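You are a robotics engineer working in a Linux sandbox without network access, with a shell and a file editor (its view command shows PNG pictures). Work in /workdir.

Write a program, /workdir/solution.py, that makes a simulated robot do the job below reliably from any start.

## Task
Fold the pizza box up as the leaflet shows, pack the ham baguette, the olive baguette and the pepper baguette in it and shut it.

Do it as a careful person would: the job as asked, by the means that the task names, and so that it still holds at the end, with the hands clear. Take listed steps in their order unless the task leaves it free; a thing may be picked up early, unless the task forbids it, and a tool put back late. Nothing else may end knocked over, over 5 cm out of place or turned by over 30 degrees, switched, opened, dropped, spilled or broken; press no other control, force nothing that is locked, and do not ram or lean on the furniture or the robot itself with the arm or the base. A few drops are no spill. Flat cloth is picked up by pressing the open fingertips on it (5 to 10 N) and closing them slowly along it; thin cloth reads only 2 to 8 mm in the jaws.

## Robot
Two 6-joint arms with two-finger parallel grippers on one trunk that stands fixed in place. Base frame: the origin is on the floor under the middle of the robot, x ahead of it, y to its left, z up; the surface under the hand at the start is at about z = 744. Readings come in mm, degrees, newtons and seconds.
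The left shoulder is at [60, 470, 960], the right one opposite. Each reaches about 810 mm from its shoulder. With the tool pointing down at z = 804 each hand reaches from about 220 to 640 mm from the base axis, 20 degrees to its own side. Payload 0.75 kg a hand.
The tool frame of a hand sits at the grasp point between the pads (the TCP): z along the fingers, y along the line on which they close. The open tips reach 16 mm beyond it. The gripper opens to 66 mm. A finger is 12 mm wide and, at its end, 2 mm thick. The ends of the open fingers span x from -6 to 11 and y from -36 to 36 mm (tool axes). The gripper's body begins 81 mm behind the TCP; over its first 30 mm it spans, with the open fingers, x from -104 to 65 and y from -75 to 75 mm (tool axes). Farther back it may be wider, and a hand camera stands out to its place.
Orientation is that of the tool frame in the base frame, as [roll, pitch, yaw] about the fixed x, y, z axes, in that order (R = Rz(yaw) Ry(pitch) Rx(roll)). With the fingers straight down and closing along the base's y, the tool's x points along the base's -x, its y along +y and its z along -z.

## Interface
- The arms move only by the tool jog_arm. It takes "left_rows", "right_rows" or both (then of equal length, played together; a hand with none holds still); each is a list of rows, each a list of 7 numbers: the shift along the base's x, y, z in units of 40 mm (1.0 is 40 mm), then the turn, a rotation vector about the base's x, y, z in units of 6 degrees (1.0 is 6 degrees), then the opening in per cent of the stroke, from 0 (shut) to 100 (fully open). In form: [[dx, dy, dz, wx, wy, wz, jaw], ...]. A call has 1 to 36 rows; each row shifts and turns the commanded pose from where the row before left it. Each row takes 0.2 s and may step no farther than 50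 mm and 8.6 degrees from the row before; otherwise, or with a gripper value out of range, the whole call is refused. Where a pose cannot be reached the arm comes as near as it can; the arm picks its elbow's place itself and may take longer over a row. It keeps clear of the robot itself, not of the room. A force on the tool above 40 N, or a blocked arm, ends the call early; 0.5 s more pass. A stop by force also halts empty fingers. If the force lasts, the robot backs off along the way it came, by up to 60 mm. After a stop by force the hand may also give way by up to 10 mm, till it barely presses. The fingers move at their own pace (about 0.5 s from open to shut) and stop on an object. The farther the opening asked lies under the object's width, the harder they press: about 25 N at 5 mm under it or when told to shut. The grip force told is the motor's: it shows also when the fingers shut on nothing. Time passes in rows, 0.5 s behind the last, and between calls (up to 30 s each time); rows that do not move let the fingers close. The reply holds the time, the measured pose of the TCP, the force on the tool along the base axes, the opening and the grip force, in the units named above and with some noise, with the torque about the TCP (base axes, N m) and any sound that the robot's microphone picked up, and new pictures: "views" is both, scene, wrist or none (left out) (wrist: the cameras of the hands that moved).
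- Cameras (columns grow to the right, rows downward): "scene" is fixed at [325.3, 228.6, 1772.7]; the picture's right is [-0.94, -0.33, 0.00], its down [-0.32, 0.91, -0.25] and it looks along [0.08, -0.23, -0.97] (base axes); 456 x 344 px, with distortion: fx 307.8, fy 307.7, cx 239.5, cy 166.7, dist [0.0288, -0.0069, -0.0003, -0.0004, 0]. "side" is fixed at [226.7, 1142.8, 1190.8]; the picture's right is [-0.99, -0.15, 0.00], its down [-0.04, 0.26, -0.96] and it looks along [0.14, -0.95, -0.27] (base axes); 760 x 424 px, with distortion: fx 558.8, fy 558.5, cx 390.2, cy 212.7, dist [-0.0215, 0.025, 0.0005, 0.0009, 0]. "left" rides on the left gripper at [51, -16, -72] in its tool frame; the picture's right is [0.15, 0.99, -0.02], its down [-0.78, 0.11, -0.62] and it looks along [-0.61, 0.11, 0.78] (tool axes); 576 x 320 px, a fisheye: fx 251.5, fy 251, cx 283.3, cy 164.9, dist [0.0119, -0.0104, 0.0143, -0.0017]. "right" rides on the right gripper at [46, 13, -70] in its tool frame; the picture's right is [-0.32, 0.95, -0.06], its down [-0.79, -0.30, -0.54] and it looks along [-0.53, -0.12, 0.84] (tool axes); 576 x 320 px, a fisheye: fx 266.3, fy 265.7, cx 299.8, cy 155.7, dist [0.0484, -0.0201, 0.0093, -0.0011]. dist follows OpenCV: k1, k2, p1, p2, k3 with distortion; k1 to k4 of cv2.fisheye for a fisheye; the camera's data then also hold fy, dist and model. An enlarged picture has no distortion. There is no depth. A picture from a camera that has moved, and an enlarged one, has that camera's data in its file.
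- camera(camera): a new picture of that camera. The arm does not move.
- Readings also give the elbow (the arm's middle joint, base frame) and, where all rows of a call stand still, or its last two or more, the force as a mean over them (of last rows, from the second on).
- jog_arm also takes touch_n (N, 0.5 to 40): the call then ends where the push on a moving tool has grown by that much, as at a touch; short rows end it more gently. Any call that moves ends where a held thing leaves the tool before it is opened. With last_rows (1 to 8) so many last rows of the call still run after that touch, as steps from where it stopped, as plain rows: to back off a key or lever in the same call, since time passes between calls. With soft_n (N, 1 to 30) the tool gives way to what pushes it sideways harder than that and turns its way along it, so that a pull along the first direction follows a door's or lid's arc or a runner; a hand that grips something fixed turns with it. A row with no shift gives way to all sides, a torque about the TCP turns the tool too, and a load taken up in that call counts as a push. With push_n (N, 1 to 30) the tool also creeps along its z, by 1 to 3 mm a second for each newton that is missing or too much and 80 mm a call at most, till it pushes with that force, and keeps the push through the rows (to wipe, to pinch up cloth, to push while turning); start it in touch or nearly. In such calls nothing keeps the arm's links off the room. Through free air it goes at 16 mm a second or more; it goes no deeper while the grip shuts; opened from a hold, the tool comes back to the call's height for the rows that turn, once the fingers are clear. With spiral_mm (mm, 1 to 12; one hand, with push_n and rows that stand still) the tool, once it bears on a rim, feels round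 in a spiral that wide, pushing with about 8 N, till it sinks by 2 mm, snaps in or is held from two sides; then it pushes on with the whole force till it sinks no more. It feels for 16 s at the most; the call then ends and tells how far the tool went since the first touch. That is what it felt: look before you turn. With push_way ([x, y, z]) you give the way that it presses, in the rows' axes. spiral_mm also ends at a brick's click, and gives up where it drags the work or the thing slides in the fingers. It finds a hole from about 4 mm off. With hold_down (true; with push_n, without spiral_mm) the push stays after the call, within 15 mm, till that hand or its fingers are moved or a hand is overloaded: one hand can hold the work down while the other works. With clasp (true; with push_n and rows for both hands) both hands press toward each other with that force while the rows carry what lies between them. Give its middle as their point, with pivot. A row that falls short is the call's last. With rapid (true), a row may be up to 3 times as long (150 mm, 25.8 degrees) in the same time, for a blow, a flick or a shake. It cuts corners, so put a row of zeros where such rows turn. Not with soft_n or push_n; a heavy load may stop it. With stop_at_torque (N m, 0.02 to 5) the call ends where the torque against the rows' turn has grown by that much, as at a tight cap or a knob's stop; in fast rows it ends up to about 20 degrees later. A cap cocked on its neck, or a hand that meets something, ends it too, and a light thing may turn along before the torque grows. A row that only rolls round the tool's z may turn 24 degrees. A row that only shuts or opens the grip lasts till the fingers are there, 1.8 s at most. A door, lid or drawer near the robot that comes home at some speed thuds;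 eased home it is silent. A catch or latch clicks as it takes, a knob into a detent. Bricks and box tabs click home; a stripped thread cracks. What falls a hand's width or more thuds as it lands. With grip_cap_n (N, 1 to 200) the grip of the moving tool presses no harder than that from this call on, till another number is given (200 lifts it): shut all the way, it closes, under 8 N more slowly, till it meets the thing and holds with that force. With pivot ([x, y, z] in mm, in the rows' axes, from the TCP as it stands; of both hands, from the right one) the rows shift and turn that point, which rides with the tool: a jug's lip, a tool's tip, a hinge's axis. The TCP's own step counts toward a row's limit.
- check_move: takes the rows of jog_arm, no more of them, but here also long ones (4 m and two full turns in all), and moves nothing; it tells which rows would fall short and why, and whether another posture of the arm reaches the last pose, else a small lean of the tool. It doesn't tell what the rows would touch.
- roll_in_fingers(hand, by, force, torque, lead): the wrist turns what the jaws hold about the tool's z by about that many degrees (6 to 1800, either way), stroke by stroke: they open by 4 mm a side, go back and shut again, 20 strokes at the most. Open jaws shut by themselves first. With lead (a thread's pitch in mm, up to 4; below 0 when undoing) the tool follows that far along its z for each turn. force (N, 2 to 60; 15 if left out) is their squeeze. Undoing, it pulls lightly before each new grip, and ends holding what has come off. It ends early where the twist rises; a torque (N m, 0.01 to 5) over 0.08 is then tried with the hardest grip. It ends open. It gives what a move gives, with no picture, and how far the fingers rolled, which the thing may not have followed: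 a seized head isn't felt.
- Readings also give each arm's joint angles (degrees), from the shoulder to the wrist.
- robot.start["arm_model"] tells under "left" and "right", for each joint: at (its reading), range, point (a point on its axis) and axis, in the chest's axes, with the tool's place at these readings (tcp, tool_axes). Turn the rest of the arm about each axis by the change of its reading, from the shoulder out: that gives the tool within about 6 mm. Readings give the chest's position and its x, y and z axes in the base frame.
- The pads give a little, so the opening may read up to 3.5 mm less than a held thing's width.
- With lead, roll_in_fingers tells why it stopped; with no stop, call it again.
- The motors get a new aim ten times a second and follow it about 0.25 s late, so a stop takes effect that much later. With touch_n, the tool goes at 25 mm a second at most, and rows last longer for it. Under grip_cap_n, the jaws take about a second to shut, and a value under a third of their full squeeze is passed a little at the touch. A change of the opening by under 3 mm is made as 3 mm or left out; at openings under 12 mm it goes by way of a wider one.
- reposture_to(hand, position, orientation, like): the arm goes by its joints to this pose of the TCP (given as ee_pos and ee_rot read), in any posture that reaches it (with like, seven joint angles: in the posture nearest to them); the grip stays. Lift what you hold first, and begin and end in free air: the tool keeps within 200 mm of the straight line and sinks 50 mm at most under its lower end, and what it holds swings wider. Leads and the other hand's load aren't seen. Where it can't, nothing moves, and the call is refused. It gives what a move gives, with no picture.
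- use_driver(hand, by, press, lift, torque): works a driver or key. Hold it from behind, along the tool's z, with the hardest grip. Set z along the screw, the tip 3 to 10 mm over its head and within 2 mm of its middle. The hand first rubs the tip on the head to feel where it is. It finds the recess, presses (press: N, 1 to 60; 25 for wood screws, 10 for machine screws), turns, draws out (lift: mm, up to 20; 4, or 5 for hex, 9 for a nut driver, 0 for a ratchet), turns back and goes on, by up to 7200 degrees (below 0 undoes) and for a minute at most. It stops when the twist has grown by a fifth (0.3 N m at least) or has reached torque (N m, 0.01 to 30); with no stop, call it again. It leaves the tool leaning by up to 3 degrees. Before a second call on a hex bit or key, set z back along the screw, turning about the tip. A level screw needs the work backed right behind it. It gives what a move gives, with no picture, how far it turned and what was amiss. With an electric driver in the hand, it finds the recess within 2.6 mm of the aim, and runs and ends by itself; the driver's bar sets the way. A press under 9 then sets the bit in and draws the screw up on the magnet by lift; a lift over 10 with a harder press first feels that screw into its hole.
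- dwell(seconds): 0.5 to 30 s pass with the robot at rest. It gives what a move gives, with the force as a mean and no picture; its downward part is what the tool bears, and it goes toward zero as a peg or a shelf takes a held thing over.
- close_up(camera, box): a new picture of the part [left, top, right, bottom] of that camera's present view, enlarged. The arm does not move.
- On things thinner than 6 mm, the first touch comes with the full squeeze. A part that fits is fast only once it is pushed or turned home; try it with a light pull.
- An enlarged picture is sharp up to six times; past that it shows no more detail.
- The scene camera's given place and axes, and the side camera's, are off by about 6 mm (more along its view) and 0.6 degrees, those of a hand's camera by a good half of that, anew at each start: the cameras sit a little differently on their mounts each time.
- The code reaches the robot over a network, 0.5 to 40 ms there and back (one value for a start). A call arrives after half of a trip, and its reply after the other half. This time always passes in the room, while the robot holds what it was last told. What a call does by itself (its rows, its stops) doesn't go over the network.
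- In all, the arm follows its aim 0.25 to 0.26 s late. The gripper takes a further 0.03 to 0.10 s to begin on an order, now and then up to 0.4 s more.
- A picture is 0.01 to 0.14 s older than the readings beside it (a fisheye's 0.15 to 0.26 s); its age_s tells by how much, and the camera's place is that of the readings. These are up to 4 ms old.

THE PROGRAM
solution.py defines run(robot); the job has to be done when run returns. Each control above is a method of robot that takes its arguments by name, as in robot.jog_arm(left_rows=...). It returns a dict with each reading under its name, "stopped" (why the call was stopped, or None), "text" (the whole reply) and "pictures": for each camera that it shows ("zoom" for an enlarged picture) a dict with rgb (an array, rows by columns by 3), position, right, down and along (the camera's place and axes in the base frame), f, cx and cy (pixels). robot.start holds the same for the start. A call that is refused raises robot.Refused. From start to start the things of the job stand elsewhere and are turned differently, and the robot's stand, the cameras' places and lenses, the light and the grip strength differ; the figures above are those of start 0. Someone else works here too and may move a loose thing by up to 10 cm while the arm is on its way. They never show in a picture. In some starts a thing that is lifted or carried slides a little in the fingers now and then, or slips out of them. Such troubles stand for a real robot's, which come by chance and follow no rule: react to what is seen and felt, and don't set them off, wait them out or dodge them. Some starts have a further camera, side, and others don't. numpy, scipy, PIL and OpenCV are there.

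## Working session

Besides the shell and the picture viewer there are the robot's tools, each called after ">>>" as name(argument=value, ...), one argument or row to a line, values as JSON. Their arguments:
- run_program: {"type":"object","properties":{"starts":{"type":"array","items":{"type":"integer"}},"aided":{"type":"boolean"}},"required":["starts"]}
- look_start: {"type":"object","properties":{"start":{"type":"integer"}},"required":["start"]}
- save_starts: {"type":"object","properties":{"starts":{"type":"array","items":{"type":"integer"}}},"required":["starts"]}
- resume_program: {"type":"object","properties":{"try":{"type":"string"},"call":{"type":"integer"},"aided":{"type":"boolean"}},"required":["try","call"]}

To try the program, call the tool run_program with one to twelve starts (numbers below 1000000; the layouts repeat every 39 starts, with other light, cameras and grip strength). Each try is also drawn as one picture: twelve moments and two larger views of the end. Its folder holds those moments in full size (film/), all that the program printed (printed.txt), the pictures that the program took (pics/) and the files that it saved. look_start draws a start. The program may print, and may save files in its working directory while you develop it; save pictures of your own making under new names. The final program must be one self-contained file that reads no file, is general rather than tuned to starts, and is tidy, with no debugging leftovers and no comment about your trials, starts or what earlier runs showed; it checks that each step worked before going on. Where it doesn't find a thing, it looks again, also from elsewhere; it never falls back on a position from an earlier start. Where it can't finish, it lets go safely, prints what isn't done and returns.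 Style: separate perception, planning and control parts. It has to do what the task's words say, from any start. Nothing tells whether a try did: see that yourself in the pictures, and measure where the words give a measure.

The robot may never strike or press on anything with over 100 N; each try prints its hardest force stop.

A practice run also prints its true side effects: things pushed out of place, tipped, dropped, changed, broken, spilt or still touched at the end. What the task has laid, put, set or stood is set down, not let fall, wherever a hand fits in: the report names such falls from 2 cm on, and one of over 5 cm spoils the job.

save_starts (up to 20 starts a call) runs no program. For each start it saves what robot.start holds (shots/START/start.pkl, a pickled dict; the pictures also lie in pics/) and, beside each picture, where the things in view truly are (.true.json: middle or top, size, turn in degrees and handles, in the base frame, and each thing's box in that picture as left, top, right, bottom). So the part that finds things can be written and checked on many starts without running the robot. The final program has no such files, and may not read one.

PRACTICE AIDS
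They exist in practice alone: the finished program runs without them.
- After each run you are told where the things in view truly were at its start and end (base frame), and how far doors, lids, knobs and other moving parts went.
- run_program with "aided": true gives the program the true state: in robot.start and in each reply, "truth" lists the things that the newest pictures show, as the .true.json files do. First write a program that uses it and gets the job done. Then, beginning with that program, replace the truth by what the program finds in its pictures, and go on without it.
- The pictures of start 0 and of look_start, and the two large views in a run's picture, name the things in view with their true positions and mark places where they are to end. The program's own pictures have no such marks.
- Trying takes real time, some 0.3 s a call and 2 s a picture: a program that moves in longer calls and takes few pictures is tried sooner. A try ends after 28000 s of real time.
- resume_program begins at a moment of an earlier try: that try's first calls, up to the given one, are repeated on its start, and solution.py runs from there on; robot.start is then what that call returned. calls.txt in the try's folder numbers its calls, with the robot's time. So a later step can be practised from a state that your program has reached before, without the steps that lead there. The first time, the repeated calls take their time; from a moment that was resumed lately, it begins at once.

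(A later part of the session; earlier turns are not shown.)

>>> run_program(
  starts=[235,237,239,242,245,248,251,254,257,260,263,271],
  aided=true,
)

```text
start 235: the program ran to its end; ended at 1231 s after 702 calls; force stops 0; side effects: olive baguette was dropped, not set down; olive baguette was let fall 6 cm into its place; picture: runs/072_start235/film.png
truly, at the start (base frame, mm): pizza box middle [316.0, -106.0, 736.0], turned 173.0 degrees; ham baguette middle [402.0, 273.0, 748.0], turned 20.0 degrees; pizza box inside top [316.0, -108.0, 737.0], turned 173.0 degrees; olive baguette middle [368.0, 328.0, 748.0], turned -162.0 degrees; pepper baguette middle [380.0, 410.0, 748.0], turned -164.0 degrees; pizza box front wall middle [331.0, 14.0, 736.0], turned to -0.0 degrees (shut 90.0, open 0.0); pizza box wall top middle [335.0, 41.0, 736.0], turned to -0.0 degrees (shut 90.0, open 0.0); pizza box right front ear middle [217.0, 30.0, 736.0], turned to -0.0 degrees (shut 90.0, open 0.0); pizza box inner wall middle [338.0, 67.0, 736.0], turned to 0.0 degrees (shut 90.0, open 0.0); pizza box right side middle [201.0, -92.0, 736.0], turned to 0.0 degrees (shut 90.0, open 0.0); pizza box left front ear middle [446.0, 1.0, 736.0], turned to -0.0 degrees (shut 90.0, open 0.0); pizza box left side middle [431.0, -121.0, 736.0], turned to 0.0 degrees (shut 90.0, open 0.0); baking tray middle [382.0, 333.0, 739.0], turned -168.0 degrees; pizza box back wall middle [301.0, -226.0, 736.0], turned to -0.0 degrees (shut 90.0, open 0.0); pizza box right back ear middle [186.0, -211.0, 736.0], turned to 0.0 degrees (shut 90.0, open 0.0); pizza box left back ear middle [416.0, -240.0, 736.0], turned to 0.0 degrees (shut 90.0, open 0.0)
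truly, at the end (base frame, mm): pizza box middle [270.0, -114.0, 736.0], turned 179.0 degrees; ham baguette middle [275.0, -193.0, 747.0], turned 1.0 degrees; pizza box inside top [270.0, -115.0, 737.0], turned 179.0 degrees; olive baguette middle [288.0, -150.0, 747.0], turned -176.0 degrees; pepper baguette middle [288.0, -48.0, 747.0], turned 178.0 degrees; pizza box lid flap middle [262.0, -421.0, 858.0], turned to 50.3 degrees (shut 90.0, open 0.0); pizza box left lid wing middle [351.0, -331.0, 817.0], turned to 92.5 degrees (shut 90.0, open 0.0); pizza box lid middle [264.0, -335.0, 799.0], turned to -1.9 degrees (shut 90.0, open 0.0); baking tray middle [387.0, 326.0, 739.0], turned -167.0 degrees; pizza box right lid wing middle [179.0, -327.0, 817.0], turned to 95.7 degrees (shut 90.0, open 0.0); pizza box left back ear middle [333.0, -212.0, 760.0], turned to 82.6 degrees (shut 90.0, open 0.0); pizza box back wall middle [267.0, -232.0, 747.0], turned to 28.2 degrees (shut 90.0, open 0.0); pizza box right back ear middle [203.0, -208.0, 760.0], turned to 83.1 degrees (shut 90.0, open 0.0); pizza box left side middle [362.0, -116.0, 760.0], turned to 89.0 degrees (shut 90.0, open 0.0)
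truly, parts that move: pizza box front wall turns from 90 (shut) to 0 (open) degrees: -0 at the start, -0 to 90.6 on the way, 89.4 at the end; pizza box wall top turns from 90 (shut) to 0 (open) degrees: -0 at the start, -0 to 97.7 on the way, 84.8 at the end; pizza box right front ear turns from 90 (shut) to 0 (open) degrees: -0 at the start, -38.2 to 139.7 on the way, 89.6 at the end; pizza box inner wall turns from 90 (shut) to 0 (open) degrees: 0 at the start, 0 to 109.3 on the way, 94.3 at the end; pizza box right side turns from 90 (shut) to 0 (open) degrees: 0 at the start, 0 to 149.3 on the way, 89.3 at the end; pizza box left front ear turns from 90 (shut) to 0 (open) degrees: -0 at the start, -73.3 to 140 on the way, 89.6 at the end; pizza box left side turns from 90 (shut) to 0 (open) degrees: 0 at the start, 0 to 159.2 on the way, 89 at the end; pizza box back wall turns from 90 (shut) to 0 (open) degrees: -0 at the start, -0.5 to 88.8 on the way, 28.2 at the end

start 237: the program ran to its end; ended at 1146 s after 663 calls; force stops 0; side effects: pepper baguette was dropped, not set down; pepper baguette was let fall 6 cm into its place; picture: runs/072_start237/film.png
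truly, at the start (base frame, mm): pizza box middle [358.0, -150.0, 744.0], turned 175.0 degrees; ham baguette middle [456.0, 314.0, 756.0], turned -34.0 degrees; pizza box inside top [358.0, -152.0, 746.0], turned 175.0 degrees; olive baguette middle [437.0, 244.0, 756.0], turned 160.0 degrees; pepper baguette middle [410.0, 180.0, 756.0], turned 158.0 degrees; pizza box front wall middle [368.0, -30.0, 744.0], turned to -0.0 degrees (shut 90.0, open 0.0); pizza box wall top middle [371.0, -3.0, 744.0], turned to -0.0 degrees (shut 90.0, open 0.0); pizza box right side middle [243.0, -140.0, 744.0], turned to 0.0 degrees (shut 90.0, open 0.0); baking tray middle [445.0, 249.0, 748.0], turned 162.0 degrees; pizza box right front ear middle [253.0, -18.0, 744.0], turned to -0.0 degrees (shut 90.0, open 0.0); pizza box inner wall middle [373.0, 24.0, 744.0], turned to 0.0 degrees (shut 90.0, open 0.0); pizza box left side middle [473.0, -160.0, 744.0], turned to 0.0 degrees (shut 90.0, open 0.0); pizza box left front ear middle [484.0, -38.0, 744.0], turned to -0.0 degrees (shut 90.0, open 0.0); pizza box back wall middle [348.0, -270.0, 744.0], turned to -0.0 degrees (shut 90.0, open 0.0); pizza box right back ear middle [233.0, -260.0, 744.0], turned to 0.0 degrees (shut 90.0, open 0.0); pizza box left back ear middle [463.0, -280.0, 744.0], turned to 0.0 degrees (shut 90.0, open 0.0)
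truly, at the end (base frame, mm): pizza box middle [313.0, -23.0, 744.0], turned -169.0 degrees; ham baguette middle [319.0, -86.0, 756.0], turned 9.0 degrees; pizza box inside top [313.0, -24.0, 746.0], turned -169.0 degrees; olive baguette middle [306.0, -29.0, 756.0], turned -170.0 degrees; pepper baguette middle [304.0, 21.0, 756.0], turned -164.0 degrees; baking tray middle [457.0, 236.0, 748.0], turned 163.0 degrees; pizza box back wall middle [331.0, -119.0, 769.0], turned to 87.5 degrees (shut 90.0, open 0.0); pizza box left back ear middle [394.0, -102.0, 769.0], turned to 89.4 degrees (shut 90.0, open 0.0); pizza box right back ear middle [266.0, -126.0, 769.0], turned to 89.6 degrees (shut 90.0, open 0.0); pizza box left front ear middle [357.0, 81.0, 769.0], turned to 89.6 degrees (shut 90.0, open 0.0); pizza box wall top middle [295.0, 69.0, 793.0], turned to 80.6 degrees (shut 90.0, open 0.0); pizza box front wall middle [295.0, 73.0, 769.0], turned to 89.5 degrees (shut 90.0, open 0.0); pizza box inner wall middle [296.0, 66.0, 770.0], turned to 98.5 degrees (shut 90.0, open 0.0); pizza box lid flap middle [297.0, 61.0, 770.0], turned to 86.3 degrees (shut 90.0, open 0.0)
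truly, parts that move: pizza box front wall turns from 90 (shut) to 0 (open) degrees: -0 at the start, -0 to 90.6 on the way, 89.5 at the end; pizza box wall top turns from 90 (shut) to 0 (open) degrees: -0 at the start, -0 to 98.1 on the way, 80.6 at the end; pizza box right side turns from 90 (shut) to 0 (open) degrees: 0 at the start, 0 to 153.8 on the way, 89.4 at the end; pizza box right front ear turns from 90 (shut) to 0 (open) degrees: -0 at the start, -55.8 to 142.4 on the way, 89.6 at the end; pizza box inner wall turns from 90 (shut) to 0 (open) degrees: 0 at the start, 0 to 109.3 on the way, 98.5 at the end; pizza box left side turns from 90 (shut) to 0 (open) degrees: 0 at the start, 0 to 159.1 on the way, 89.5 at the end; pizza box left front ear turns from 90 (shut) to 0 (open) degrees: -0 at the start, -72.8 to 136.9 on the way, 89.6 at the end; pizza box back wall turns from 90 (shut) to 0 (open) degrees: -0 at the start, -0.6 to 90.5 on the way, 87.5 at the end

start 239: the program ran to its end; ended at 1188 s after 687 calls; force stops 0; side effects: none; picture: runs/072_start239/film.png
truly, at the start (base frame, mm): pizza box middle [447.0, -172.0, 747.0], turned -170.0 degrees; ham baguette middle [390.0, 225.0, 760.0], turned -121.0 degrees; pizza box inside top [447.0, -174.0, 748.0], turned -170.0 degrees; olive baguette middle [353.0, 300.0, 760.0], turned -146.0 degrees; pepper baguette middle [445.0, 162.0, 760.0], turned 53.0 degrees; pizza box right front ear middle [312.0, -71.0, 747.0], turned to -0.0 degrees (shut 90.0, open 0.0); pizza box front wall middle [426.0, -53.0, 747.0], turned to -0.0 degrees (shut 90.0, open 0.0); pizza box wall top middle [421.0, -26.0, 747.0], turned to -0.0 degrees (shut 90.0, open 0.0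); pizza box right side middle [333.0, -192.0, 747.0], turned to 0.0 degrees (shut 90.0, open 0.0); pizza box inner wall middle [417.0, 1.0, 747.0], turned to 0.0 degrees (shut 90.0, open 0.0); pizza box left front ear middle [540.0, -31.0, 747.0], turned to -0.0 degrees (shut 90.0, open 0.0); pizza box right back ear middle [354.0, -310.0, 747.0], turned to 0.0 degrees (shut 90.0, open 0.0); pizza box left side middle [561.0, -152.0, 747.0], turned to 0.0 degrees (shut 90.0, open 0.0); pizza box back wall middle [468.0, -291.0, 747.0], turned to -0.0 degrees (shut 90.0, open 0.0); baking tray middle [399.0, 221.0, 751.0], turned -148.0 degrees; pizza box left back ear middle [582.0, -270.0, 747.0], turned to 0.0 degrees (shut 90.0, open 0.0)
truly, at the end (base frame, mm): pizza box middle [339.0, -45.0, 747.0], turned 174.0 degrees; ham baguette middle [327.0, -108.0, 759.0], turned 173.0 degrees; pizza box inside top [338.0, -47.0, 748.0], turned 174.0 degrees; olive baguette middle [341.0, -59.0, 759.0], turned 173.0 degrees; pepper baguette middle [342.0, 6.0, 759.0], turned -7.0 degrees; baking tray middle [402.0, 218.0, 751.0], turned -149.0 degrees; pizza box left back ear middle [393.0, -145.0, 771.0], turned to 89.5 degrees (shut 90.0, open 0.0); pizza box back wall middle [328.0, -142.0, 771.0], turned to 88.2 degrees (shut 90.0, open 0.0); pizza box right back ear middle [264.0, -131.0, 771.0], turned to 89.5 degrees (shut 90.0, open 0.0); pizza box lid middle [338.0, -51.0, 793.0], turned to 93.0 degrees (shut 90.0, open 0.0); pizza box left lid wing middle [423.0, -58.0, 774.0], turned to 94.4 degrees (shut 90.0, open 0.0); pizza box wall top middle [349.0, 48.0, 795.0], turned to 81.9 degrees (shut 90.0, open 0.0); pizza box left side middle [430.0, -55.0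, 771.0], turned to 89.4 degrees (shut 90.0, open 0.0); pizza box front wall middle [349.0, 51.0, 771.0], turned to 89.5 degrees (shut 90.0, open 0.0); pizza box left front ear middle [411.0, 41.0, 771.0], turned to 89.6 degrees (shut 90.0, open 0.0); pizza box inner wall middle [348.0, 44.0, 772.0], turned to 97.1 degrees (shut 90.0, open 0.0)
truly, parts that move: pizza box right front ear turns from 90 (shut) to 0 (open) degrees: -0 at the start, -51.4 to 133.3 on the way, 89.6 at the end; pizza box front wall turns from 90 (shut) to 0 (open) degrees: -0 at the start, -0 to 90.6 on the way, 89.5 at the end; pizza box wall top turns from 90 (shut) to 0 (open) degrees: -0 at the start, -0 to 98.1 on the way, 81.9 at the end; pizza box right side turns from 90 (shut) to 0 (open) degrees: 0 at the start, 0 to 152.8 on the way, 89.4 at the end; pizza box inner wall turns from 90 (shut) to 0 (open) degrees: 0 at the start, 0 to 109.1 on the way, 97.1 at the end; pizza box left front ear turns from 90 (shut) to 0 (open) degrees: -0 at the start, -74 to 129.5 on the way, 89.6 at the end; pizza box right back ear turns from 90 (shut) to 0 (open) degrees: 0 at the start, -51.4 to 149.7 on the way, 89.5 at the end; pizza box left side turns from 90 (shut) to 0 (open) degrees: 0 at the start, 0 to 159.5 on the way, 89.4 at the end

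start 242: the program ran to its end; ended at 1251 s after 730 calls; force stops 1, the hardest at 40 N; side effects: ham baguette was dropped, not set down; ham baguette was let fall 5 cm into its place; picture: runs/072_start242/film.png
truly, at the start (base frame, mm): pizza box middle [413.0, -226.0, 732.0], turned 179.0 degrees; ham baguette middle [494.0, 108.0, 744.0], turned -140.0 degrees; pizza box inside top [413.0, -227.0, 734.0], turned 179.0 degrees; olive baguette middle [472.0, 183.0, 744.0], turned -137.0 degrees; pepper baguette middle [430.0, 235.0, 744.0], turned 41.0 degrees; baking tray middle [468.0, 172.0, 736.0], turned -157.0 degrees; pizza box right front ear middle [299.0, -102.0, 732.0], turned to -0.0 degrees (shut 90.0, open 0.0); pizza box right side middle [297.0, -224.0, 732.0], turned to 0.0 degrees (shut 90.0, open 0.0); pizza box front wall middle [414.0, -105.0, 732.0], turned to -0.0 degrees (shut 90.0, open 0.0); pizza box wall top middle [415.0, -77.0, 732.0], turned to -0.0 degrees (shut 90.0, open 0.0); pizza box inner wall middle [415.0, -51.0, 732.0], turned to 0.0 degrees (shut 90.0, open 0.0); pizza box right back ear middle [296.0, -345.0, 732.0], turned to 0.0 degrees (shut 90.0, open 0.0); pizza box back wall middle [412.0, -346.0, 732.0], turned to -0.0 degrees (shut 90.0, open 0.0); pizza box left front ear middle [530.0, -104.0, 732.0], turned to -0.0 degrees (shut 90.0, open 0.0); pizza box left side middle [529.0, -227.0, 732.0], turned to 0.0 degrees (shut 90.0, open 0.0); pizza box left back ear middle [527.0, -347.0, 732.0], turned to 0.0 degrees (shut 90.0, open 0.0)
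truly, at the end (base frame, mm): pizza box middle [343.0, -46.0, 732.0], turned 169.0 degrees; ham baguette middle [331.0, -112.0, 743.0], turned 169.0 degrees; pizza box inside top [342.0, -48.0, 734.0], turned 169.0 degrees; olive baguette middle [334.0, -59.0, 743.0], turned 156.0 degrees; pepper baguette middle [354.0, 5.0, 743.0], turned -13.0 degrees; baking tray middle [470.0, 180.0, 736.0], turned -156.0 degrees; pizza box left back ear middle [387.0, -150.0, 757.0], turned to 89.4 degrees (shut 90.0, open 0.0); leaflet middle [721.0, -332.0, 863.0], turned -104.0 degrees; pizza box back wall middle [323.0, -142.0, 756.0], turned to 87.6 degrees (shut 90.0, open 0.0); pizza box right back ear middle [261.0, -125.0, 757.0], turned to 89.4 degrees (shut 90.0, open 0.0); pizza box wall top middle [361.0, 46.0, 781.0], turned to 80.7 degrees (shut 90.0, open 0.0); pizza box left lid wing middle [426.0, -67.0, 759.0], turned to 92.6 degrees (shut 90.0, open 0.0); pizza box left side middle [432.0, -64.0, 756.0], turned to 89.4 degrees (shut 90.0, open 0.0); pizza box lid middle [341.0, -53.0, 778.0], turned to 93.9 degrees (shut 90.0, open 0.0); pizza box front wall middle [362.0, 49.0, 756.0], turned to 89.5 degrees (shut 90.0, open 0.0); pizza box inner wall middle [360.0, 42.0, 758.0], turned to 98.3 degrees (shut 90.0, open 0.0)
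truly, parts that move: pizza box right front ear turns from 90 (shut) to 0 (open) degrees: -0 at the start, -46.3 to 141.4 on the way, 89.6 at the end; pizza box right side turns from 90 (shut) to 0 (open) degrees: 0 at the start, 0 to 151.2 on the way, 89.4 at the end; pizza box front wall turns from 90 (shut) to 0 (open) degrees: -0 at the start, -0 to 90.7 on the way, 89.5 at the end; pizza box wall top turns from 90 (shut) to 0 (open) degrees: -0 at the start, -0 to 98.2 on the way, 80.7 at the end; pizza box inner wall turns from 90 (shut) to 0 (open) degrees: 0 at the start, 0 to 109.5 on the way, 98.3 at the end; pizza box right back ear turns from 90 (shut) to 0 (open) degrees: 0 at the start, -46.2 to 140.3 on the way, 89.4 at the end; pizza box back wall turns from 90 (shut) to 0 (open) degrees: -0 at the start, -0.4 to 90.5 on the way, 87.6 at the end; pizza box left front ear turns from 90 (shut) to 0 (open) degrees: -0 at the start, -52.9 to 130.8 on the way, 89.6 at the end

start 245: the program ran to its end; ended at 1194 s after 670 calls; force stops 0; side effects: none; picture: runs/072_start245/film.png
truly, at the start (base frame, mm): pizza box middle [307.0, -14.0, 750.0], turned -166.0 degrees; ham baguette middle [378.0, 262.0, 763.0], turned -106.0 degrees; pizza box inside top [308.0, -16.0, 752.0], turned -166.0 degrees; olive baguette middle [493.0, 229.0, 763.0], turned 67.0 degrees; pepper baguette middle [299.0, 293.0, 763.0], turned 80.0 degrees; baking tray middle [397.0, 267.0, 755.0], turned -107.0 degrees; pizza box right side middle [195.0, -43.0, 750.0], turned to 0.0 degrees (shut 90.0, open 0.0); pizza box back wall middle [337.0, -131.0, 750.0], turned to -0.0 degrees (shut 90.0, open 0.0); pizza box front wall middle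 [278.0, 103.0, 750.0], turned to -0.0 degrees (shut 90.0, open 0.0); pizza box left side middle [420.0, 15.0, 750.0], turned to 0.0 degrees (shut 90.0, open 0.0); pizza box right back ear middle [225.0, -159.0, 750.0], turned to 0.0 degrees (shut 90.0, open 0.0); pizza box wall top middle [271.0, 129.0, 750.0], turned to -0.0 degrees (shut 90.0, open 0.0); pizza box right front ear middle [165.0, 76.0, 750.0], turned to -0.0 degrees (shut 90.0, open 0.0); pizza box left back ear middle [449.0, -102.0, 750.0], turned to 0.0 degrees (shut 90.0, open 0.0); pizza box inner wall middle [264.0, 156.0, 750.0], turned to 0.0 degrees (shut 90.0, open 0.0); pizza box left front ear middle [389.0, 133.0, 750.0], turned to -0.0 degrees (shut 90.0, open 0.0)
truly, at the end (base frame, mm): pizza box middle [350.0, 14.0, 750.0], turned 176.0 degrees; ham baguette middle [349.0, -49.0, 762.0], turned 174.0 degrees; pizza box inside top [350.0, 12.0, 752.0], turned 176.0 degrees; olive baguette middle [349.0, 10.0, 762.0], turned -10.0 degrees; pepper baguette middle [353.0, 70.0, 762.0], turned -3.0 degrees; baking tray middle [397.0, 267.0, 755.0], turned -107.0 degrees; pizza box wall top middle [356.0, 107.0, 799.0], turned to 80.5 degrees (shut 90.0, open 0.0); pizza box front wall middle [356.0, 110.0, 774.0], turned to 89.5 degrees (shut 90.0, open 0.0); pizza box left front ear middle [418.0, 103.0, 775.0], turned to 89.6 degrees (shut 90.0, open 0.0); pizza box inner wall middle [356.0, 103.0, 776.0], turned to 98.5 degrees (shut 90.0, open 0.0); pizza box lid flap middle [355.0, 100.0, 778.0], turned to 88.8 degrees (shut 90.0, open 0.0); pizza box left back ear middle [409.0, -84.0, 775.0], turned to 89.5 degrees (shut 90.0, open 0.0); pizza box right front ear middle [293.0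, 111.0, 775.0], turned to 89.6 degrees (shut 90.0, open 0.0); pizza box back wall middle [344.0, -83.0, 774.0], turned to 89.0 degrees (shut 90.0, open 0.0); pizza box right back ear middle [279.0, -75.0, 775.0], turned to 89.5 degrees (shut 90.0, open 0.0); leaflet middle [674.0, -86.0, 881.0], turned -73.0 degrees
truly, parts that move: pizza box right side turns from 90 (shut) to 0 (open) degrees: 0 at the start, 0 to 149.4 on the way, 89.2 at the end; pizza box back wall turns from 90 (shut) to 0 (open) degrees: -0 at the start, -0.5 to 90.5 on the way, 89 at the end; pizza box front wall turns from 90 (shut) to 0 (open) degrees: -0 at the start, -0 to 90.6 on the way, 89.5 at the end; pizza box left side turns from 90 (shut) to 0 (open) degrees: 0 at the start, 0 to 139 on the way, 89.2 at the end; pizza box right back ear turns from 90 (shut) to 0 (open) degrees: 0 at the start, -38.7 to 147.4 on the way, 89.5 at the end; pizza box wall top turns from 90 (shut) to 0 (open) degrees: -0 at the start, -0 to 97.6 on the way, 80.5 at the end; pizza box right front ear turns from 90 (shut) to 0 (open) degrees: -0 at the start, -38.7 to 136 on the way, 89.6 at the end; pizza box left back ear turns from 90 (shut) to 0 (open) degrees: 0 at the start, -9.5 to 145.2 on the way, 89.5 at the end

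start 248: the program ran to its end; ended at 1005 s after 587 calls; force stops 0; side effects: ham baguette was dropped, not set down; ham baguette was let fall 6 cm into its place; picture: runs/072_start248/film.png
truly, at the start (base frame, mm): pizza box middle [325.0, -130.0, 749.0], turned 173.0 degrees; ham baguette middle [492.0, 144.0, 762.0], turned -120.0 degrees; pizza box inside top [325.0, -132.0, 751.0], turned 173.0 degrees; olive baguette middle [394.0, 172.0, 762.0], turned 87.0 degrees; pepper baguette middle [325.0, 167.0, 762.0], turned -83.0 degrees; pizza box left side middle [440.0, -144.0, 749.0], turned to 0.0 degrees (shut 90.0, open 0.0); pizza box left back ear middle [425.0, -263.0, 749.0], turned to 0.0 degrees (shut 90.0, open 0.0); pizza box back wall middle [310.0, -250.0, 749.0], turned to -0.0 degrees (shut 90.0, open 0.0); pizza box front wall middle [339.0, -10.0, 749.0], turned to -0.0 degrees (shut 90.0, open 0.0); pizza box left front ear middle [454.0, -22.0, 749.0], turned to -0.0 degrees (shut 90.0, open 0.0); pizza box right side middle [210.0, -116.0, 749.0], turned to 0.0 degrees (shut 90.0, open 0.0); pizza box right back ear middle [196.0, -235.0, 749.0], turned to 0.0 degrees (shut 90.0, open 0.0); pizza box wall top middle [343.0, 17.0, 749.0], turned to -0.0 degrees (shut 90.0, open 0.0); pizza box lid middle [297.0, -364.0, 749.0], turned to 0.0 degrees (shut 90.0, open 0.0); pizza box left lid wing middle [401.0, -380.0, 749.0], turned to 0.0 degrees (shut 90.0, open 0.0); pizza box inner wall middle [346.0, 44.0, 749.0], turned to 0.0 degrees (shut 90.0, open 0.0)
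truly, at the end (base frame, mm): pizza box middle [328.0, -60.0, 749.0], turned 178.0 degrees; ham baguette middle [326.0, -127.0, 761.0], turned -178.0 degrees; pizza box inside top [328.0, -62.0, 751.0], turned 178.0 degrees; olive baguette middle [334.0, -72.0, 761.0], turned -1.0 degrees; pepper baguette middle [324.0, -6.0, 761.0], turned 178.0 degrees; leaflet middle [667.0, -271.0, 880.0], turned -78.0 degrees; pizza box left back ear middle [389.0, -156.0, 773.0], turned to 89.6 degrees (shut 90.0, open 0.0); pizza box back wall middle [324.0, -156.0, 773.0], turned to 90.0 degrees (shut 90.0, open 0.0); baking tray middle [395.0, 166.0, 753.0], turned -95.0 degrees; pizza box right back ear middle [260.0, -150.0, 773.0], turned to 89.6 degrees (shut 90.0, open 0.0); pizza box lid middle [328.0, -65.0, 797.0], turned to 90.2 degrees (shut 90.0, open 0.0); pizza box left lid wing middle [416.0, -65.0, 778.0], turned to 87.7 degrees (shut 90.0, open 0.0); pizza box left side middle [420.0, -64.0, 773.0], turned to 89.4 degrees (shut 90.0, open 0.0); pizza box wall top middle [332.0, 34.0, 798.0], turned to 81.5 degrees (shut 90.0, open 0.0); pizza box left front ear middle [395.0, 31.0, 773.0], turned to 89.6 degrees (shut 90.0, open 0.0); pizza box front wall middle [333.0, 37.0, 773.0], turned to 89.5 degrees (shut 90.0, open 0.0)
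truly, parts that move: pizza box left side turns from 90 (shut) to 0 (open) degrees: 0 at the start, 0 to 158.9 on the way, 89.4 at the end; pizza box left back ear turns from 90 (shut) to 0 (open) degrees: 0 at the start, -72.3 to 147.3 on the way, 89.6 at the end; pizza box back wall turns from 90 (shut) to 0 (open) degrees: -0 at the start, -0.8 to 90.5 on the way, 90 at the end; pizza box front wall turns from 90 (shut) to 0 (open) degrees: -0 at the start, -0 to 90.6 on the way, 89.5 at the end; pizza box left front ear turns from 90 (shut) to 0 (open) degrees: -0 at the start, -72.3 to 140.4 on the way, 89.6 at the end; pizza box right side turns from 90 (shut) to 0 (open) degrees: 0 at the start, 0 to 156.8 on the way, 89.1 at the end; pizza box right back ear turns from 90 (shut) to 0 (open) degrees: 0 at the start, -64.9 to 140.9 on the way, 89.6 at the end; pizza box wall top turns from 90 (shut) to 0 (open) degrees: -0 at the start, -0 to 97.8 on the way, 81.5 at the end

start 251: the program ran to its end; ended at 1277 s after 744 calls; force stops 1, the hardest at 45 N; side effects: none; picture: runs/072_start251/film.png
truly, at the start (base frame, mm): pizza box middle [300.0, -99.0, 747.0], turned 173.0 degrees; ham baguette middle [395.0, 303.0, 760.0], turned 19.0 degrees; pizza box inside top [299.0, -101.0, 749.0], turned 173.0 degrees; olive baguette middle [455.0, 191.0, 760.0], turned 31.0 degrees; pepper baguette middle [427.0, 250.0, 760.0], turned 8.0 degrees; baking tray middle [427.0, 250.0, 751.0], turned 30.0 degrees; pizza box left side middle [414.0, -114.0, 747.0], turned to 0.0 degrees (shut 90.0, open 0.0); pizza box back wall middle [285.0, -219.0, 747.0], turned to -0.0 degrees (shut 90.0, open 0.0); pizza box left back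 ear middle [399.0, -233.0, 747.0], turned to 0.0 degrees (shut 90.0, open 0.0); pizza box front wall middle [314.0, 20.0, 747.0], turned to -0.0 degrees (shut 90.0, open 0.0); pizza box left front ear middle [429.0, 8.0, 747.0], turned to -0.0 degrees (shut 90.0, open 0.0); pizza box right side middle [185.0, -85.0, 747.0], turned to 0.0 degrees (shut 90.0, open 0.0); pizza box wall top middle [318.0, 48.0, 747.0], turned to -0.0 degrees (shut 90.0, open 0.0); pizza box inner wall middle [321.0, 74.0, 747.0], turned to 0.0 degrees (shut 90.0, open 0.0); pizza box right back ear middle [170.0, -205.0, 747.0], turned to 0.0 degrees (shut 90.0, open 0.0); leaflet middle [622.0, -175.0, 879.0], turned -107.0 degrees
truly, at the end (base frame, mm): pizza box middle [305.0, -4.0, 747.0], turned -175.0 degrees; ham baguette middle [310.0, -63.0, 759.0], turned 5.0 degrees; pizza box inside top [305.0, -6.0, 749.0], turned -175.0 degrees; olive baguette middle [302.0, -9.0, 759.0], turned 6.0 degrees; pepper baguette middle [296.0, 51.0, 759.0], turned 4.0 degrees; baking tray middle [428.0, 250.0, 751.0], turned 30.0 degrees; leaflet middle [622.0, -175.0, 879.0], turned -107.0 degrees; pizza box left back ear middle [378.0, -92.0, 772.0], turned to 89.4 degrees (shut 90.0, open 0.0); pizza box left front ear middle [359.0, 94.0, 772.0], turned to 89.6 degrees (shut 90.0, open 0.0); pizza box back wall middle [314.0, -101.0, 772.0], turned to 88.3 degrees (shut 90.0, open 0.0); pizza box wall top middle [296.0, 89.0, 796.0], turned to 81.1 degrees (shut 90.0, open 0.0); pizza box front wall middle [296.0, 92.0, 772.0], turned to 89.5 degrees (shut 90.0, open 0.0); pizza box inner wall middle [297.0, 85.0, 773.0], turned to 98.0 degrees (shut 90.0, open 0.0); pizza box lid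 flap middle [297.0, 81.0, 775.0], turned to 87.8 degrees (shut 90.0, open 0.0); pizza box right back ear middle [249.0, -103.0, 772.0], turned to 89.4 degrees (shut 90.0, open 0.0); pizza box right front ear middle [234.0, 83.0, 772.0], turned to 89.6 degrees (shut 90.0, open 0.0)
truly, parts that move: pizza box left side turns from 90 (shut) to 0 (open) degrees: 0 at the start, 0 to 159.3 on the way, 89.2 at the end; pizza box back wall turns from 90 (shut) to 0 (open) degrees: -0 at the start, -0.5 to 90.5 on the way, 88.3 at the end; pizza box left back ear turns from 90 (shut) to 0 (open) degrees: 0 at the start, -73.4 to 142.8 on the way, 89.4 at the end; pizza box front wall turns from 90 (shut) to 0 (open) degrees: -0 at the start, -0 to 90.9 on the way, 89.5 at the end; pizza box left front ear turns from 90 (shut) to 0 (open) degrees: -0 at the start, -73.5 to 131.4 on the way, 89.6 at the end; pizza box right side turns from 90 (shut) to 0 (open) degrees: 0 at the start, 0 to 149.9 on the way, 89.2 at the end; pizza box wall top turns from 90 (shut) to 0 (open) degrees: -0 at the start, -0 to 97.8 on the way, 81.1 at the end; pizza box inner wall turns from 90 (shut) to 0 (open) degrees: 0 at the start, 0 to 109.3 on the way, 98 at the end

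start 254: the program ran to its end; ended at 1079 s after 608 calls; force stops 0; side effects: pepper baguette was dropped, not set down; olive baguette was dropped, not set down; olive baguette was let fall 6 cm into its place; pepper baguette was let fall 6 cm into its place; picture: runs/072_start254/film.png
truly, at the start (base frame, mm): pizza box middle [297.0, -181.0, 741.0], turned -170.0 degrees; ham baguette middle [246.0, 326.0, 754.0], turned 46.0 degrees; pizza box inside top [297.0, -183.0, 743.0], turned -170.0 degrees; olive baguette middle [365.0, 220.0, 754.0], turned 47.0 degrees; pepper baguette middle [294.0, 284.0, 754.0], turned -135.0 degrees; pizza box left front ear middle [390.0, -41.0, 741.0], turned to -0.0 degrees (shut 90.0, open 0.0); pizza box front wall middle [277.0, -62.0, 741.0], turned to -0.0 degrees (shut 90.0, open 0.0); pizza box wall top middle [272.0, -35.0, 741.0], turned to -0.0 degrees (shut 90.0, open 0.0); pizza box inner wall middle [268.0, -8.0, 741.0], turned to 0.0 degrees (shut 90.0, open 0.0); pizza box left side middle [411.0, -162.0, 741.0], turned to 0.0 degrees (shut 90.0, open 0.0); pizza box right front ear middle [162.0, -80.0, 741.0], turned to -0.0 degrees (shut 90.0, open 0.0); leaflet middle [623.0, -76.0, 872.0], turned -70.0 degrees; pizza box right side middle [183.0, -200.0, 741.0], turned to 0.0 degrees (shut 90.0, open 0.0); pizza box left back ear middle [431.0, -280.0, 741.0], turned to 0.0 degrees (shut 90.0, open 0.0); baking tray middle [299.0, 272.0, 745.0], turned 45.0 degrees; pizza box back wall middle [317.0, -300.0, 741.0], turned to -0.0 degrees (shut 90.0, open 0.0)
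truly, at the end (base frame, mm): pizza box middle [344.0, -2.0, 741.0], turned -173.0 degrees; ham baguette middle [338.0, -61.0, 753.0], turned 0.0 degrees; pizza box inside top [344.0, -4.0, 743.0], turned -173.0 degrees; olive baguette middle [342.0, -16.0, 753.0], turned 0.0 degrees; pepper baguette middle [350.0, 33.0, 753.0], turned -171.0 degrees; baking tray middle [295.0, 262.0, 745.0], turned 47.0 degrees; pizza box wall top middle [332.0, 91.0, 790.0], turned to 80.6 degrees (shut 90.0, open 0.0); pizza box left front ear middle [394.0, 98.0, 765.0], turned to 89.6 degrees (shut 90.0, open 0.0); pizza box back wall middle [356.0, -99.0, 765.0], turned to 87.4 degrees (shut 90.0, open 0.0); pizza box left back ear middle [420.0, -87.0, 765.0], turned to 89.4 degrees (shut 90.0, open 0.0); pizza box front wall middle [332.0, 94.0, 765.0], turned to 89.5 degrees (shut 90.0, open 0.0); pizza box right back ear middle [291.0, -103.0, 765.0], turned to 89.4 degrees (shut 90.0, open 0.0); pizza box inner wall middle [333.0, 87.0, 767.0], turned to 98.5 degrees (shut 90.0, open 0.0); pizza box lid flap middle [334.0, 82.0, 768.0], turned to 86.6 degrees (shut 90.0, open 0.0); leaflet middle [623.0, -76.0, 872.0], turned -70.0 degrees
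truly, parts that move: pizza box left front ear turns from 90 (shut) to 0 (open) degrees: -0 at the start, -72.1 to 139.3 on the way, 89.6 at the end; pizza box front wall turns from 90 (shut) to 0 (open) degrees: -0 at the start, -0.1 to 91.3 on the way, 89.5 at the end; pizza box wall top turns from 90 (shut) to 0 (open) degrees: -0 at the start, -0 to 98.1 on the way, 80.6 at the end; pizza box inner wall turns from 90 (shut) to 0 (open) degrees: 0 at the start, 0 to 109.8 on the way, 98.5 at the end; pizza box left side turns from 90 (shut) to 0 (open) degrees: 0 at the start, 0 to 158.9 on the way, 89.8 at the end; pizza box right front ear turns from 90 (shut) to 0 (open) degrees: -0 at the start, -25.6 to 139.9 on the way, 89.6 at the end; pizza box right side turns from 90 (shut) to 0 (open) degrees: 0 at the start, 0 to 147.1 on the way, 89.3 at the end; pizza box left back ear turns from 90 (shut) to 0 (open) degrees: 0 at the start, -72.1 to 145.8 on the way, 89.4 at the end

start 257: the program ran to its end; ended at 1031 s after 602 calls; force stops 2, the hardest at 54 N; side effects: none; picture: runs/072_start257/film.png
truly, at the start (base frame, mm): pizza box middle [341.0, -163.0, 751.0], turned -169.0 degrees; ham baguette middle [246.0, 321.0, 764.0], turned 61.0 degrees; pizza box inside top [341.0, -165.0, 753.0], turned -169.0 degrees; olive baguette middle [360.0, 214.0, 764.0], turned -152.0 degrees; pepper baguette middle [308.0, 289.0, 764.0], turned -121.0 degrees; baking tray middle [315.0, 269.0, 756.0], turned 57.0 degrees; pizza box front wall middle [317.0, -45.0, 751.0], turned to -0.0 degrees (shut 90.0, open 0.0); pizza box wall top middle [312.0, -18.0, 751.0], turned to -0.0 degrees (shut 90.0, open 0.0); pizza box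 right front ear middle [204.0, -65.0, 751.0], turned to -0.0 degrees (shut 90.0, open 0.0); pizza box inner wall middle [307.0, 9.0, 751.0], turned to 0.0 degrees (shut 90.0, open 0.0); pizza box right side middle [227.0, -185.0, 751.0], turned to 0.0 degrees (shut 90.0, open 0.0); pizza box left front ear middle [430.0, -21.0, 751.0], turned to -0.0 degrees (shut 90.0, open 0.0); pizza box left side middle [454.0, -141.0, 751.0], turned to 0.0 degrees (shut 90.0, open 0.0); pizza box back wall middle [364.0, -282.0, 751.0], turned to -0.0 degrees (shut 90.0, open 0.0); pizza box right back ear middle [251.0, -303.0, 751.0], turned to 0.0 degrees (shut 90.0, open 0.0); pizza box left back ear middle [477.0, -259.0, 751.0], turned to 0.0 degrees (shut 90.0, open 0.0)
truly, at the end (base frame, mm): pizza box middle [323.0, 0.0, 751.0], turned -180.0 degrees; ham baguette middle [278.0, 133.0, 760.0], turned -2.0 degrees; pizza box inside top [323.0, -2.0, 753.0], turned -180.0 degrees; olive baguette middle [362.0, 203.0, 764.0], turned -155.0 degrees; pepper baguette middle [306.0, 279.0, 764.0], turned -120.0 degrees; pizza box lid flap middle [324.0, -290.0, 901.0], turned to 50.9 degrees (shut 90.0, open 0.0); pizza box left lid wing middle [410.0, -204.0, 848.0], turned to 94.7 degrees (shut 90.0, open 0.0); pizza box lid middle [324.0, -212.0, 830.0], turned to -1.0 degrees (shut 90.0, open 0.0); pizza box right lid wing middle [239.0, -205.0, 848.0], turned to 94.9 degrees (shut 90.0, open 0.0); baking tray middle [314.0, 260.0, 756.0], turned 59.0 degrees; pizza box left back ear middle [389.0, -96.0, 776.0], turned to 83.7 degrees (shut 90.0, open 0.0); pizza box back wall middle [324.0, -117.0, 765.0], turned to 35.1 degrees (shut 90.0, open 0.0); pizza box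 wall top middle [323.0, 93.0, 800.0], turned to 80.2 degrees (shut 90.0, open 0.0); pizza box left front ear middle [386.0, 93.0, 776.0], turned to 89.6 degrees (shut 90.0, open 0.0); pizza box front wall middle [323.0, 96.0, 776.0], turned to 89.5 degrees (shut 90.0, open 0.0); pizza box inner wall middle [323.0, 89.0, 777.0], turned to 98.8 degrees (shut 90.0, open 0.0)
truly, parts that move: pizza box front wall turns from 90 (shut) to 0 (open) degrees: -0 at the start, -0 to 90.7 on the way, 89.5 at the end; pizza box wall top turns from 90 (shut) to 0 (open) degrees: -0 at the start, -0 to 98.2 on the way, 80.2 at the end; pizza box right front ear turns from 90 (shut) to 0 (open) degrees: -0 at the start, -27.9 to 134.2 on the way, 89.6 at the end; pizza box inner wall turns from 90 (shut) to 0 (open) degrees: 0 at the start, 0 to 109.2 on the way, 98.8 at the end; pizza box right side turns from 90 (shut) to 0 (open) degrees: 0 at the start, 0 to 146.7 on the way, 88.7 at the end; pizza box left front ear turns from 90 (shut) to 0 (open) degrees: -0 at the start, -42.2 to 140.9 on the way, 89.6 at the end; pizza box left side turns from 90 (shut) to 0 (open) degrees: 0 at the start, 0 to 150 on the way, 88.8 at the end; pizza box back wall turns from 90 (shut) to 0 (open) degrees: -0 at the start, -0.5 to 90 on the way, 35.1 at the end

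start 260: the program ran to its end; ended at 1188 s after 675 calls; force stops 0; side effects: ham baguette was dropped, not set down; ham baguette was let fall 6 cm into its place; picture: runs/072_start260/film.png
truly, at the start (base frame, mm): pizza box middle [317.0, -203.0, 747.0], turned 169.0 degrees; ham baguette middle [319.0, 189.0, 759.0], turned 2.0 degrees; pizza box inside top [316.0, -204.0, 748.0], turned 169.0 degrees; olive baguette middle [353.0, 249.0, 759.0], turned -175.0 degrees; pepper baguette middle [305.0, 92.0, 759.0], turned 7.0 degrees; baking tray middle [322.0, 174.0, 751.0], turned 165.0 degrees; pizza box front wall middle [340.0, -84.0, 747.0], turned to -0.0 degrees (shut 90.0, open 0.0); pizza box right front ear middle [228.0, -60.0, 747.0], turned to -0.0 degrees (shut 90.0, open 0.0); pizza box wall top middle [346.0, -58.0, 747.0], turned to -0.0 degrees (shut 90.0, open 0.0); pizza box inner wall middle [351.0, -31.0, 747.0], turned to 0.0 degrees (shut 90.0, open 0.0); pizza box right side middle [203.0, -180.0, 747.0], turned to 0.0 degrees (shut 90.0, open 0.0); pizza box left front ear middle [454.0, -106.0, 747.0], turned to -0.0 degrees (shut 90.0, open 0.0); pizza box left side middle [430.0, -226.0, 747.0], turned to 0.0 degrees (shut 90.0, open 0.0); pizza box right back ear middle [180.0, -298.0, 747.0], turned to 0.0 degrees (shut 90.0, open 0.0); pizza box back wall middle [293.0, -321.0, 747.0], turned to -0.0 degrees (shut 90.0, open 0.0); leaflet middle [627.0, -153.0, 878.0], turned -92.0 degrees
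truly, at the end (base frame, mm): pizza box middle [290.0, -75.0, 747.0], turned 180.0 degrees; ham baguette middle [285.0, -139.0, 758.0], turned -1.0 degrees; pizza box inside top [290.0, -76.0, 748.0], turned 180.0 degrees; olive baguette middle [286.0, -78.0, 758.0], turned 180.0 degrees; pepper baguette middle [313.0, 105.0, 759.0], turned -14.0 degrees; pizza box lid flap middle [290.0, -358.0, 904.0], turned to 51.3 degrees (shut 90.0, open 0.0); pizza box left lid wing middle [374.0, -275.0, 846.0], turned to 99.1 degrees (shut 90.0, open 0.0); pizza box lid middle [290.0, -284.0, 830.0], turned to 1.5 degrees (shut 90.0, open 0.0); pizza box right lid wing middle [203.0, -275.0, 847.0], turned to 90.4 degrees (shut 90.0, open 0.0); pizza box left back ear middle [355.0, -169.0, 771.0], turned to 86.8 degrees (shut 90.0, open 0.0); baking tray middle [336.0, 200.0, 751.0], turned 166.0 degrees; pizza box back wall middle [290.0, -191.0, 761.0], turned to 35.3 degrees (shut 90.0, open 0.0); leaflet middle [627.0, -153.0, 878.0], turned -92.0 degrees; pizza box right back ear middle [225.0, -170.0, 772.0], turned to 85.3 degrees (shut 90.0, open 0.0); pizza box left side middle [382.0, -75.0, 771.0], turned to 89.9 degrees (shut 90.0, open 0.0)
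truly, parts that move: pizza box front wall turns from 90 (shut) to 0 (open) degrees: -0 at the start, -0 to 91.2 on the way, 89.5 at the end; pizza box right front ear turns from 90 (shut) to 0 (open) degrees: -0 at the start, -27.9 to 132.7 on the way, 89.6 at the end; pizza box wall top turns from 90 (shut) to 0 (open) degrees: -0 at the start, -0 to 98.1 on the way, 81.6 at the end; pizza box inner wall turns from 90 (shut) to 0 (open) degrees: 0 at the start, 0 to 109.3 on the way, 97.5 at the end; pizza box right side turns from 90 (shut) to 0 (open) degrees: 0 at the start, 0 to 146.6 on the way, 88.8 at the end; pizza box left front ear turns from 90 (shut) to 0 (open) degrees: -0 at the start, -69.9 to 130.4 on the way, 89.6 at the end; pizza box left side turns from 90 (shut) to 0 (open) degrees: 0 at the start, 0 to 158.2 on the way, 89.9 at the end; pizza box right back ear turns from 90 (shut) to 0 (open) degrees: 0 at the start, -27.9 to 146.6 on the way, 85.3 at the end

start 263: the program ran to its end; ended at 1132 s after 652 calls; force stops 1, the hardest at 40 N; side effects: pepper baguette was let fall 4 cm into its place; picture: runs/072_start263/film.png
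truly, at the start (base frame, mm): pizza box middle [351.0, -195.0, 745.0], turned -180.0 degrees; ham baguette middle [412.0, 134.0, 758.0], turned 87.0 degrees; pizza box inside top [351.0, -197.0, 747.0], turned -180.0 degrees; olive baguette middle [495.0, 189.0, 758.0], turned 126.0 degrees; pepper baguette middle [345.0, 152.0, 758.0], turned 102.0 degrees; pizza box left side middle [467.0, -194.0, 745.0], turned to 0.0 degrees (shut 90.0, open 0.0); pizza box front wall middle [350.0, -74.0, 745.0], turned to -0.0 degrees (shut 90.0, open 0.0); pizza box left front ear middle [466.0, -72.0, 745.0], turned to -0.0 degrees (shut 90.0, open 0.0); pizza box wall top middle [350.0, -47.0, 745.0], turned to -0.0 degrees (shut 90.0, open 0.0); pizza box inner wall middle [350.0, -20.0, 745.0], turned to 0.0 degrees (shut 90.0, open 0.0); pizza box right side middle [236.0, -196.0, 745.0], turned to 0.0 degrees (shut 90.0, open 0.0); pizza box back wall middle [352.0, -316.0, 745.0], turned to -0.0 degrees (shut 90.0, open 0.0); pizza box left back ear middle [468.0, -314.0, 745.0], turned to 0.0 degrees (shut 90.0, open 0.0); pizza box right front ear middle [235.0, -74.0, 745.0], turned to -0.0 degrees (shut 90.0, open 0.0); leaflet middle [647.0, -277.0, 877.0], turned -92.0 degrees; pizza box right back ear middle [237.0, -316.0, 745.0], turned to 0.0 degrees (shut 90.0, open 0.0)
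truly, at the end (base frame, mm): pizza box middle [329.0, -92.0, 745.0], turned 177.0 degrees; ham baguette middle [329.0, -156.0, 757.0], turned 176.0 degrees; pizza box inside top [329.0, -94.0, 747.0], turned 177.0 degrees; olive baguette middle [331.0, -107.0, 757.0], turned 168.0 degrees; pepper baguette middle [325.0, -39.0, 757.0], turned -3.0 degrees; leaflet middle [649.0, -278.0, 877.0], turned -92.0 degrees; pizza box left back ear middle [388.0, -189.0, 770.0], turned to 89.5 degrees (shut 90.0, open 0.0); pizza box back wall middle [324.0, -189.0, 770.0], turned to 89.2 degrees (shut 90.0, open 0.0); baking tray middle [427.0, 155.0, 750.0], turned -77.0 degrees; pizza box right back ear middle [259.0, -182.0, 770.0], turned to 89.5 degrees (shut 90.0, open 0.0); pizza box left lid wing middle [415.0, -100.0, 774.0], turned to 94.3 degrees (shut 90.0, open 0.0); pizza box lid middle [329.0, -98.0, 792.0], turned to 91.5 degrees (shut 90.0, open 0.0); pizza box left side middle [421.0, -98.0, 770.0], turned to 89.2 degrees (shut 90.0, open 0.0); pizza box right lid wing middle [244.0, -90.0, 774.0], turned to 94.5 degrees (shut 90.0, open 0.0); pizza box right side middle [238.0, -87.0, 770.0], turned to 89.2 degrees (shut 90.0, open 0.0)
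truly, parts that move: pizza box left side turns from 90 (shut) to 0 (open) degrees: 0 at the start, 0 to 147 on the way, 89.2 at the end; pizza box front wall turns from 90 (shut) to 0 (open) degrees: -0 at the start, -0 to 90.7 on the way, 89.5 at the end; pizza box left front ear turns from 90 (shut) to 0 (open) degrees: -0 at the start, -28.8 to 125.3 on the way, 89.6 at the end; pizza box wall top turns from 90 (shut) to 0 (open) degrees: -0 at the start, -0 to 98.4 on the way, 80.8 at the end; pizza box inner wall turns from 90 (shut) to 0 (open) degrees: 0 at the start, 0 to 107.7 on the way, 98.2 at the end; pizza box right side turns from 90 (shut) to 0 (open) degrees: 0 at the start, 0 to 145 on the way, 89.2 at the end; pizza box back wall turns from 90 (shut) to 0 (open) degrees: -0 at the start, -0.4 to 90.5 on the way, 89.2 at the end; pizza box left back ear turns from 90 (shut) to 0 (open) degrees: 0 at the start, -28.7 to 138.8 on the way, 89.5 at the end

start 271: the program ran to its end; ended at 1271 s after 728 calls; force stops 0; side effects: olive baguette was dropped, not set down; olive baguette was let fall 5 cm into its place; picture: runs/072_start271/film.png
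truly, at the start (base frame, mm): pizza box middle [338.0, -238.0, 747.0], turned 172.0 degrees; ham baguette middle [436.0, 68.0, 759.0], turned -115.0 degrees; pizza box inside top [338.0, -239.0, 749.0], turned 172.0 degrees; olive baguette middle [362.0, 94.0, 759.0], turned 70.0 degrees; pepper baguette middle [513.0, 49.0, 759.0], turned 75.0 degrees; pizza box left back ear middle [435.0, -374.0, 747.0], turned to 0.0 degrees (shut 90.0, open 0.0); pizza box left side middle [453.0, -255.0, 747.0], turned to 0.0 degrees (shut 90.0, open 0.0); pizza box back wall middle [320.0, -357.0, 747.0], turned to -0.0 degrees (shut 90.0, open 0.0); baking tray middle [430.0, 76.0, 751.0], turned -114.0 degrees; leaflet middle [641.0, -392.0, 879.0], turned -106.0 degrees; pizza box left lid wing middle [408.0, -490.0, 747.0], turned to 0.0 degrees (shut 90.0, open 0.0); pizza box inner wall middle [364.0, -65.0, 747.0], turned to 0.0 degrees (shut 90.0, open 0.0); pizza box lid middle [303.0, -471.0, 747.0], turned to 0.0 degrees (shut 90.0, open 0.0); pizza box wall top middle [360.0, -91.0, 747.0], turned to -0.0 degrees (shut 90.0, open 0.0); pizza box right back ear middle [206.0, -340.0, 747.0], turned to 0.0 degrees (shut 90.0, open 0.0); pizza box left front ear middle [470.0, -134.0, 747.0], turned to -0.0 degrees (shut 90.0, open 0.0)
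truly, at the end (base frame, mm): pizza box middle [327.0, -109.0, 747.0], turned 175.0 degrees; ham baguette middle [324.0, -169.0, 758.0], turned 175.0 degrees; pizza box inside top [327.0, -111.0, 749.0], turned 175.0 degrees; olive baguette middle [341.0, -128.0, 758.0], turned -4.0 degrees; pepper baguette middle [331.0, -56.0, 758.0], turned -4.0 degrees; leaflet middle [641.0, -392.0, 879.0], turned -106.0 degrees; pizza box left back ear middle [384.0, -208.0, 772.0], turned to 89.4 degrees (shut 90.0, open 0.0); pizza box back wall middle [319.0, -206.0, 772.0], turned to 88.0 degrees (shut 90.0, open 0.0); pizza box right back ear middle [255.0, -197.0, 772.0], turned to 90.5 degrees (shut 90.0, open 0.0); pizza box lid middle [326.0, -116.0, 793.0], turned to 93.6 degrees (shut 90.0, open 0.0); pizza box left lid wing middle [411.0, -120.0, 774.0], turned to 96.2 degrees (shut 90.0, open 0.0); pizza box left side middle [418.0, -117.0, 772.0], turned to 89.5 degrees (shut 90.0, open 0.0); baking tray middle [436.0, 84.0, 751.0], turned -113.0 degrees; pizza box right lid wing middle [241.0, -106.0, 774.0], turned to 92.5 degrees (shut 90.0, open 0.0); pizza box right side middle [236.0, -102.0, 772.0], turned to 89.4 degrees (shut 90.0, open 0.0)
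truly, parts that move: pizza box left back ear turns from 90 (shut) to 0 (open) degrees: 0 at the start, -71 to 145.4 on the way, 89.4 at the end; pizza box left side turns from 90 (shut) to 0 (open) degrees: 0 at the start, 0 to 158.5 on the way, 89.5 at the end; pizza box back wall turns from 90 (shut) to 0 (open) degrees: -0 at the start, -0.7 to 90.5 on the way, 88 at the end; pizza box left lid wing turns from 90 (shut) to 0 (open) degrees: 0 at the start, 0 to 164.4 on the way, 96.2 at the end; pizza box inner wall turns from 90 (shut) to 0 (open) degrees: 0 at the start, 0 to 109 on the way, 98 at the end; pizza box lid turns from 90 (shut) to 0 (open) degrees: 0 at the start, -1.4 to 93.6 on the way, 93.6 at the end; pizza box wall top turns from 90 (shut) to 0 (open) degrees: -0 at the start, -0 to 98.5 on the way, 81 at the end; pizza box right back ear turns from 90 (shut) to 0 (open) degrees: 0 at the start, -27.3 to 156.2 on the way, 90.5 at the end
```

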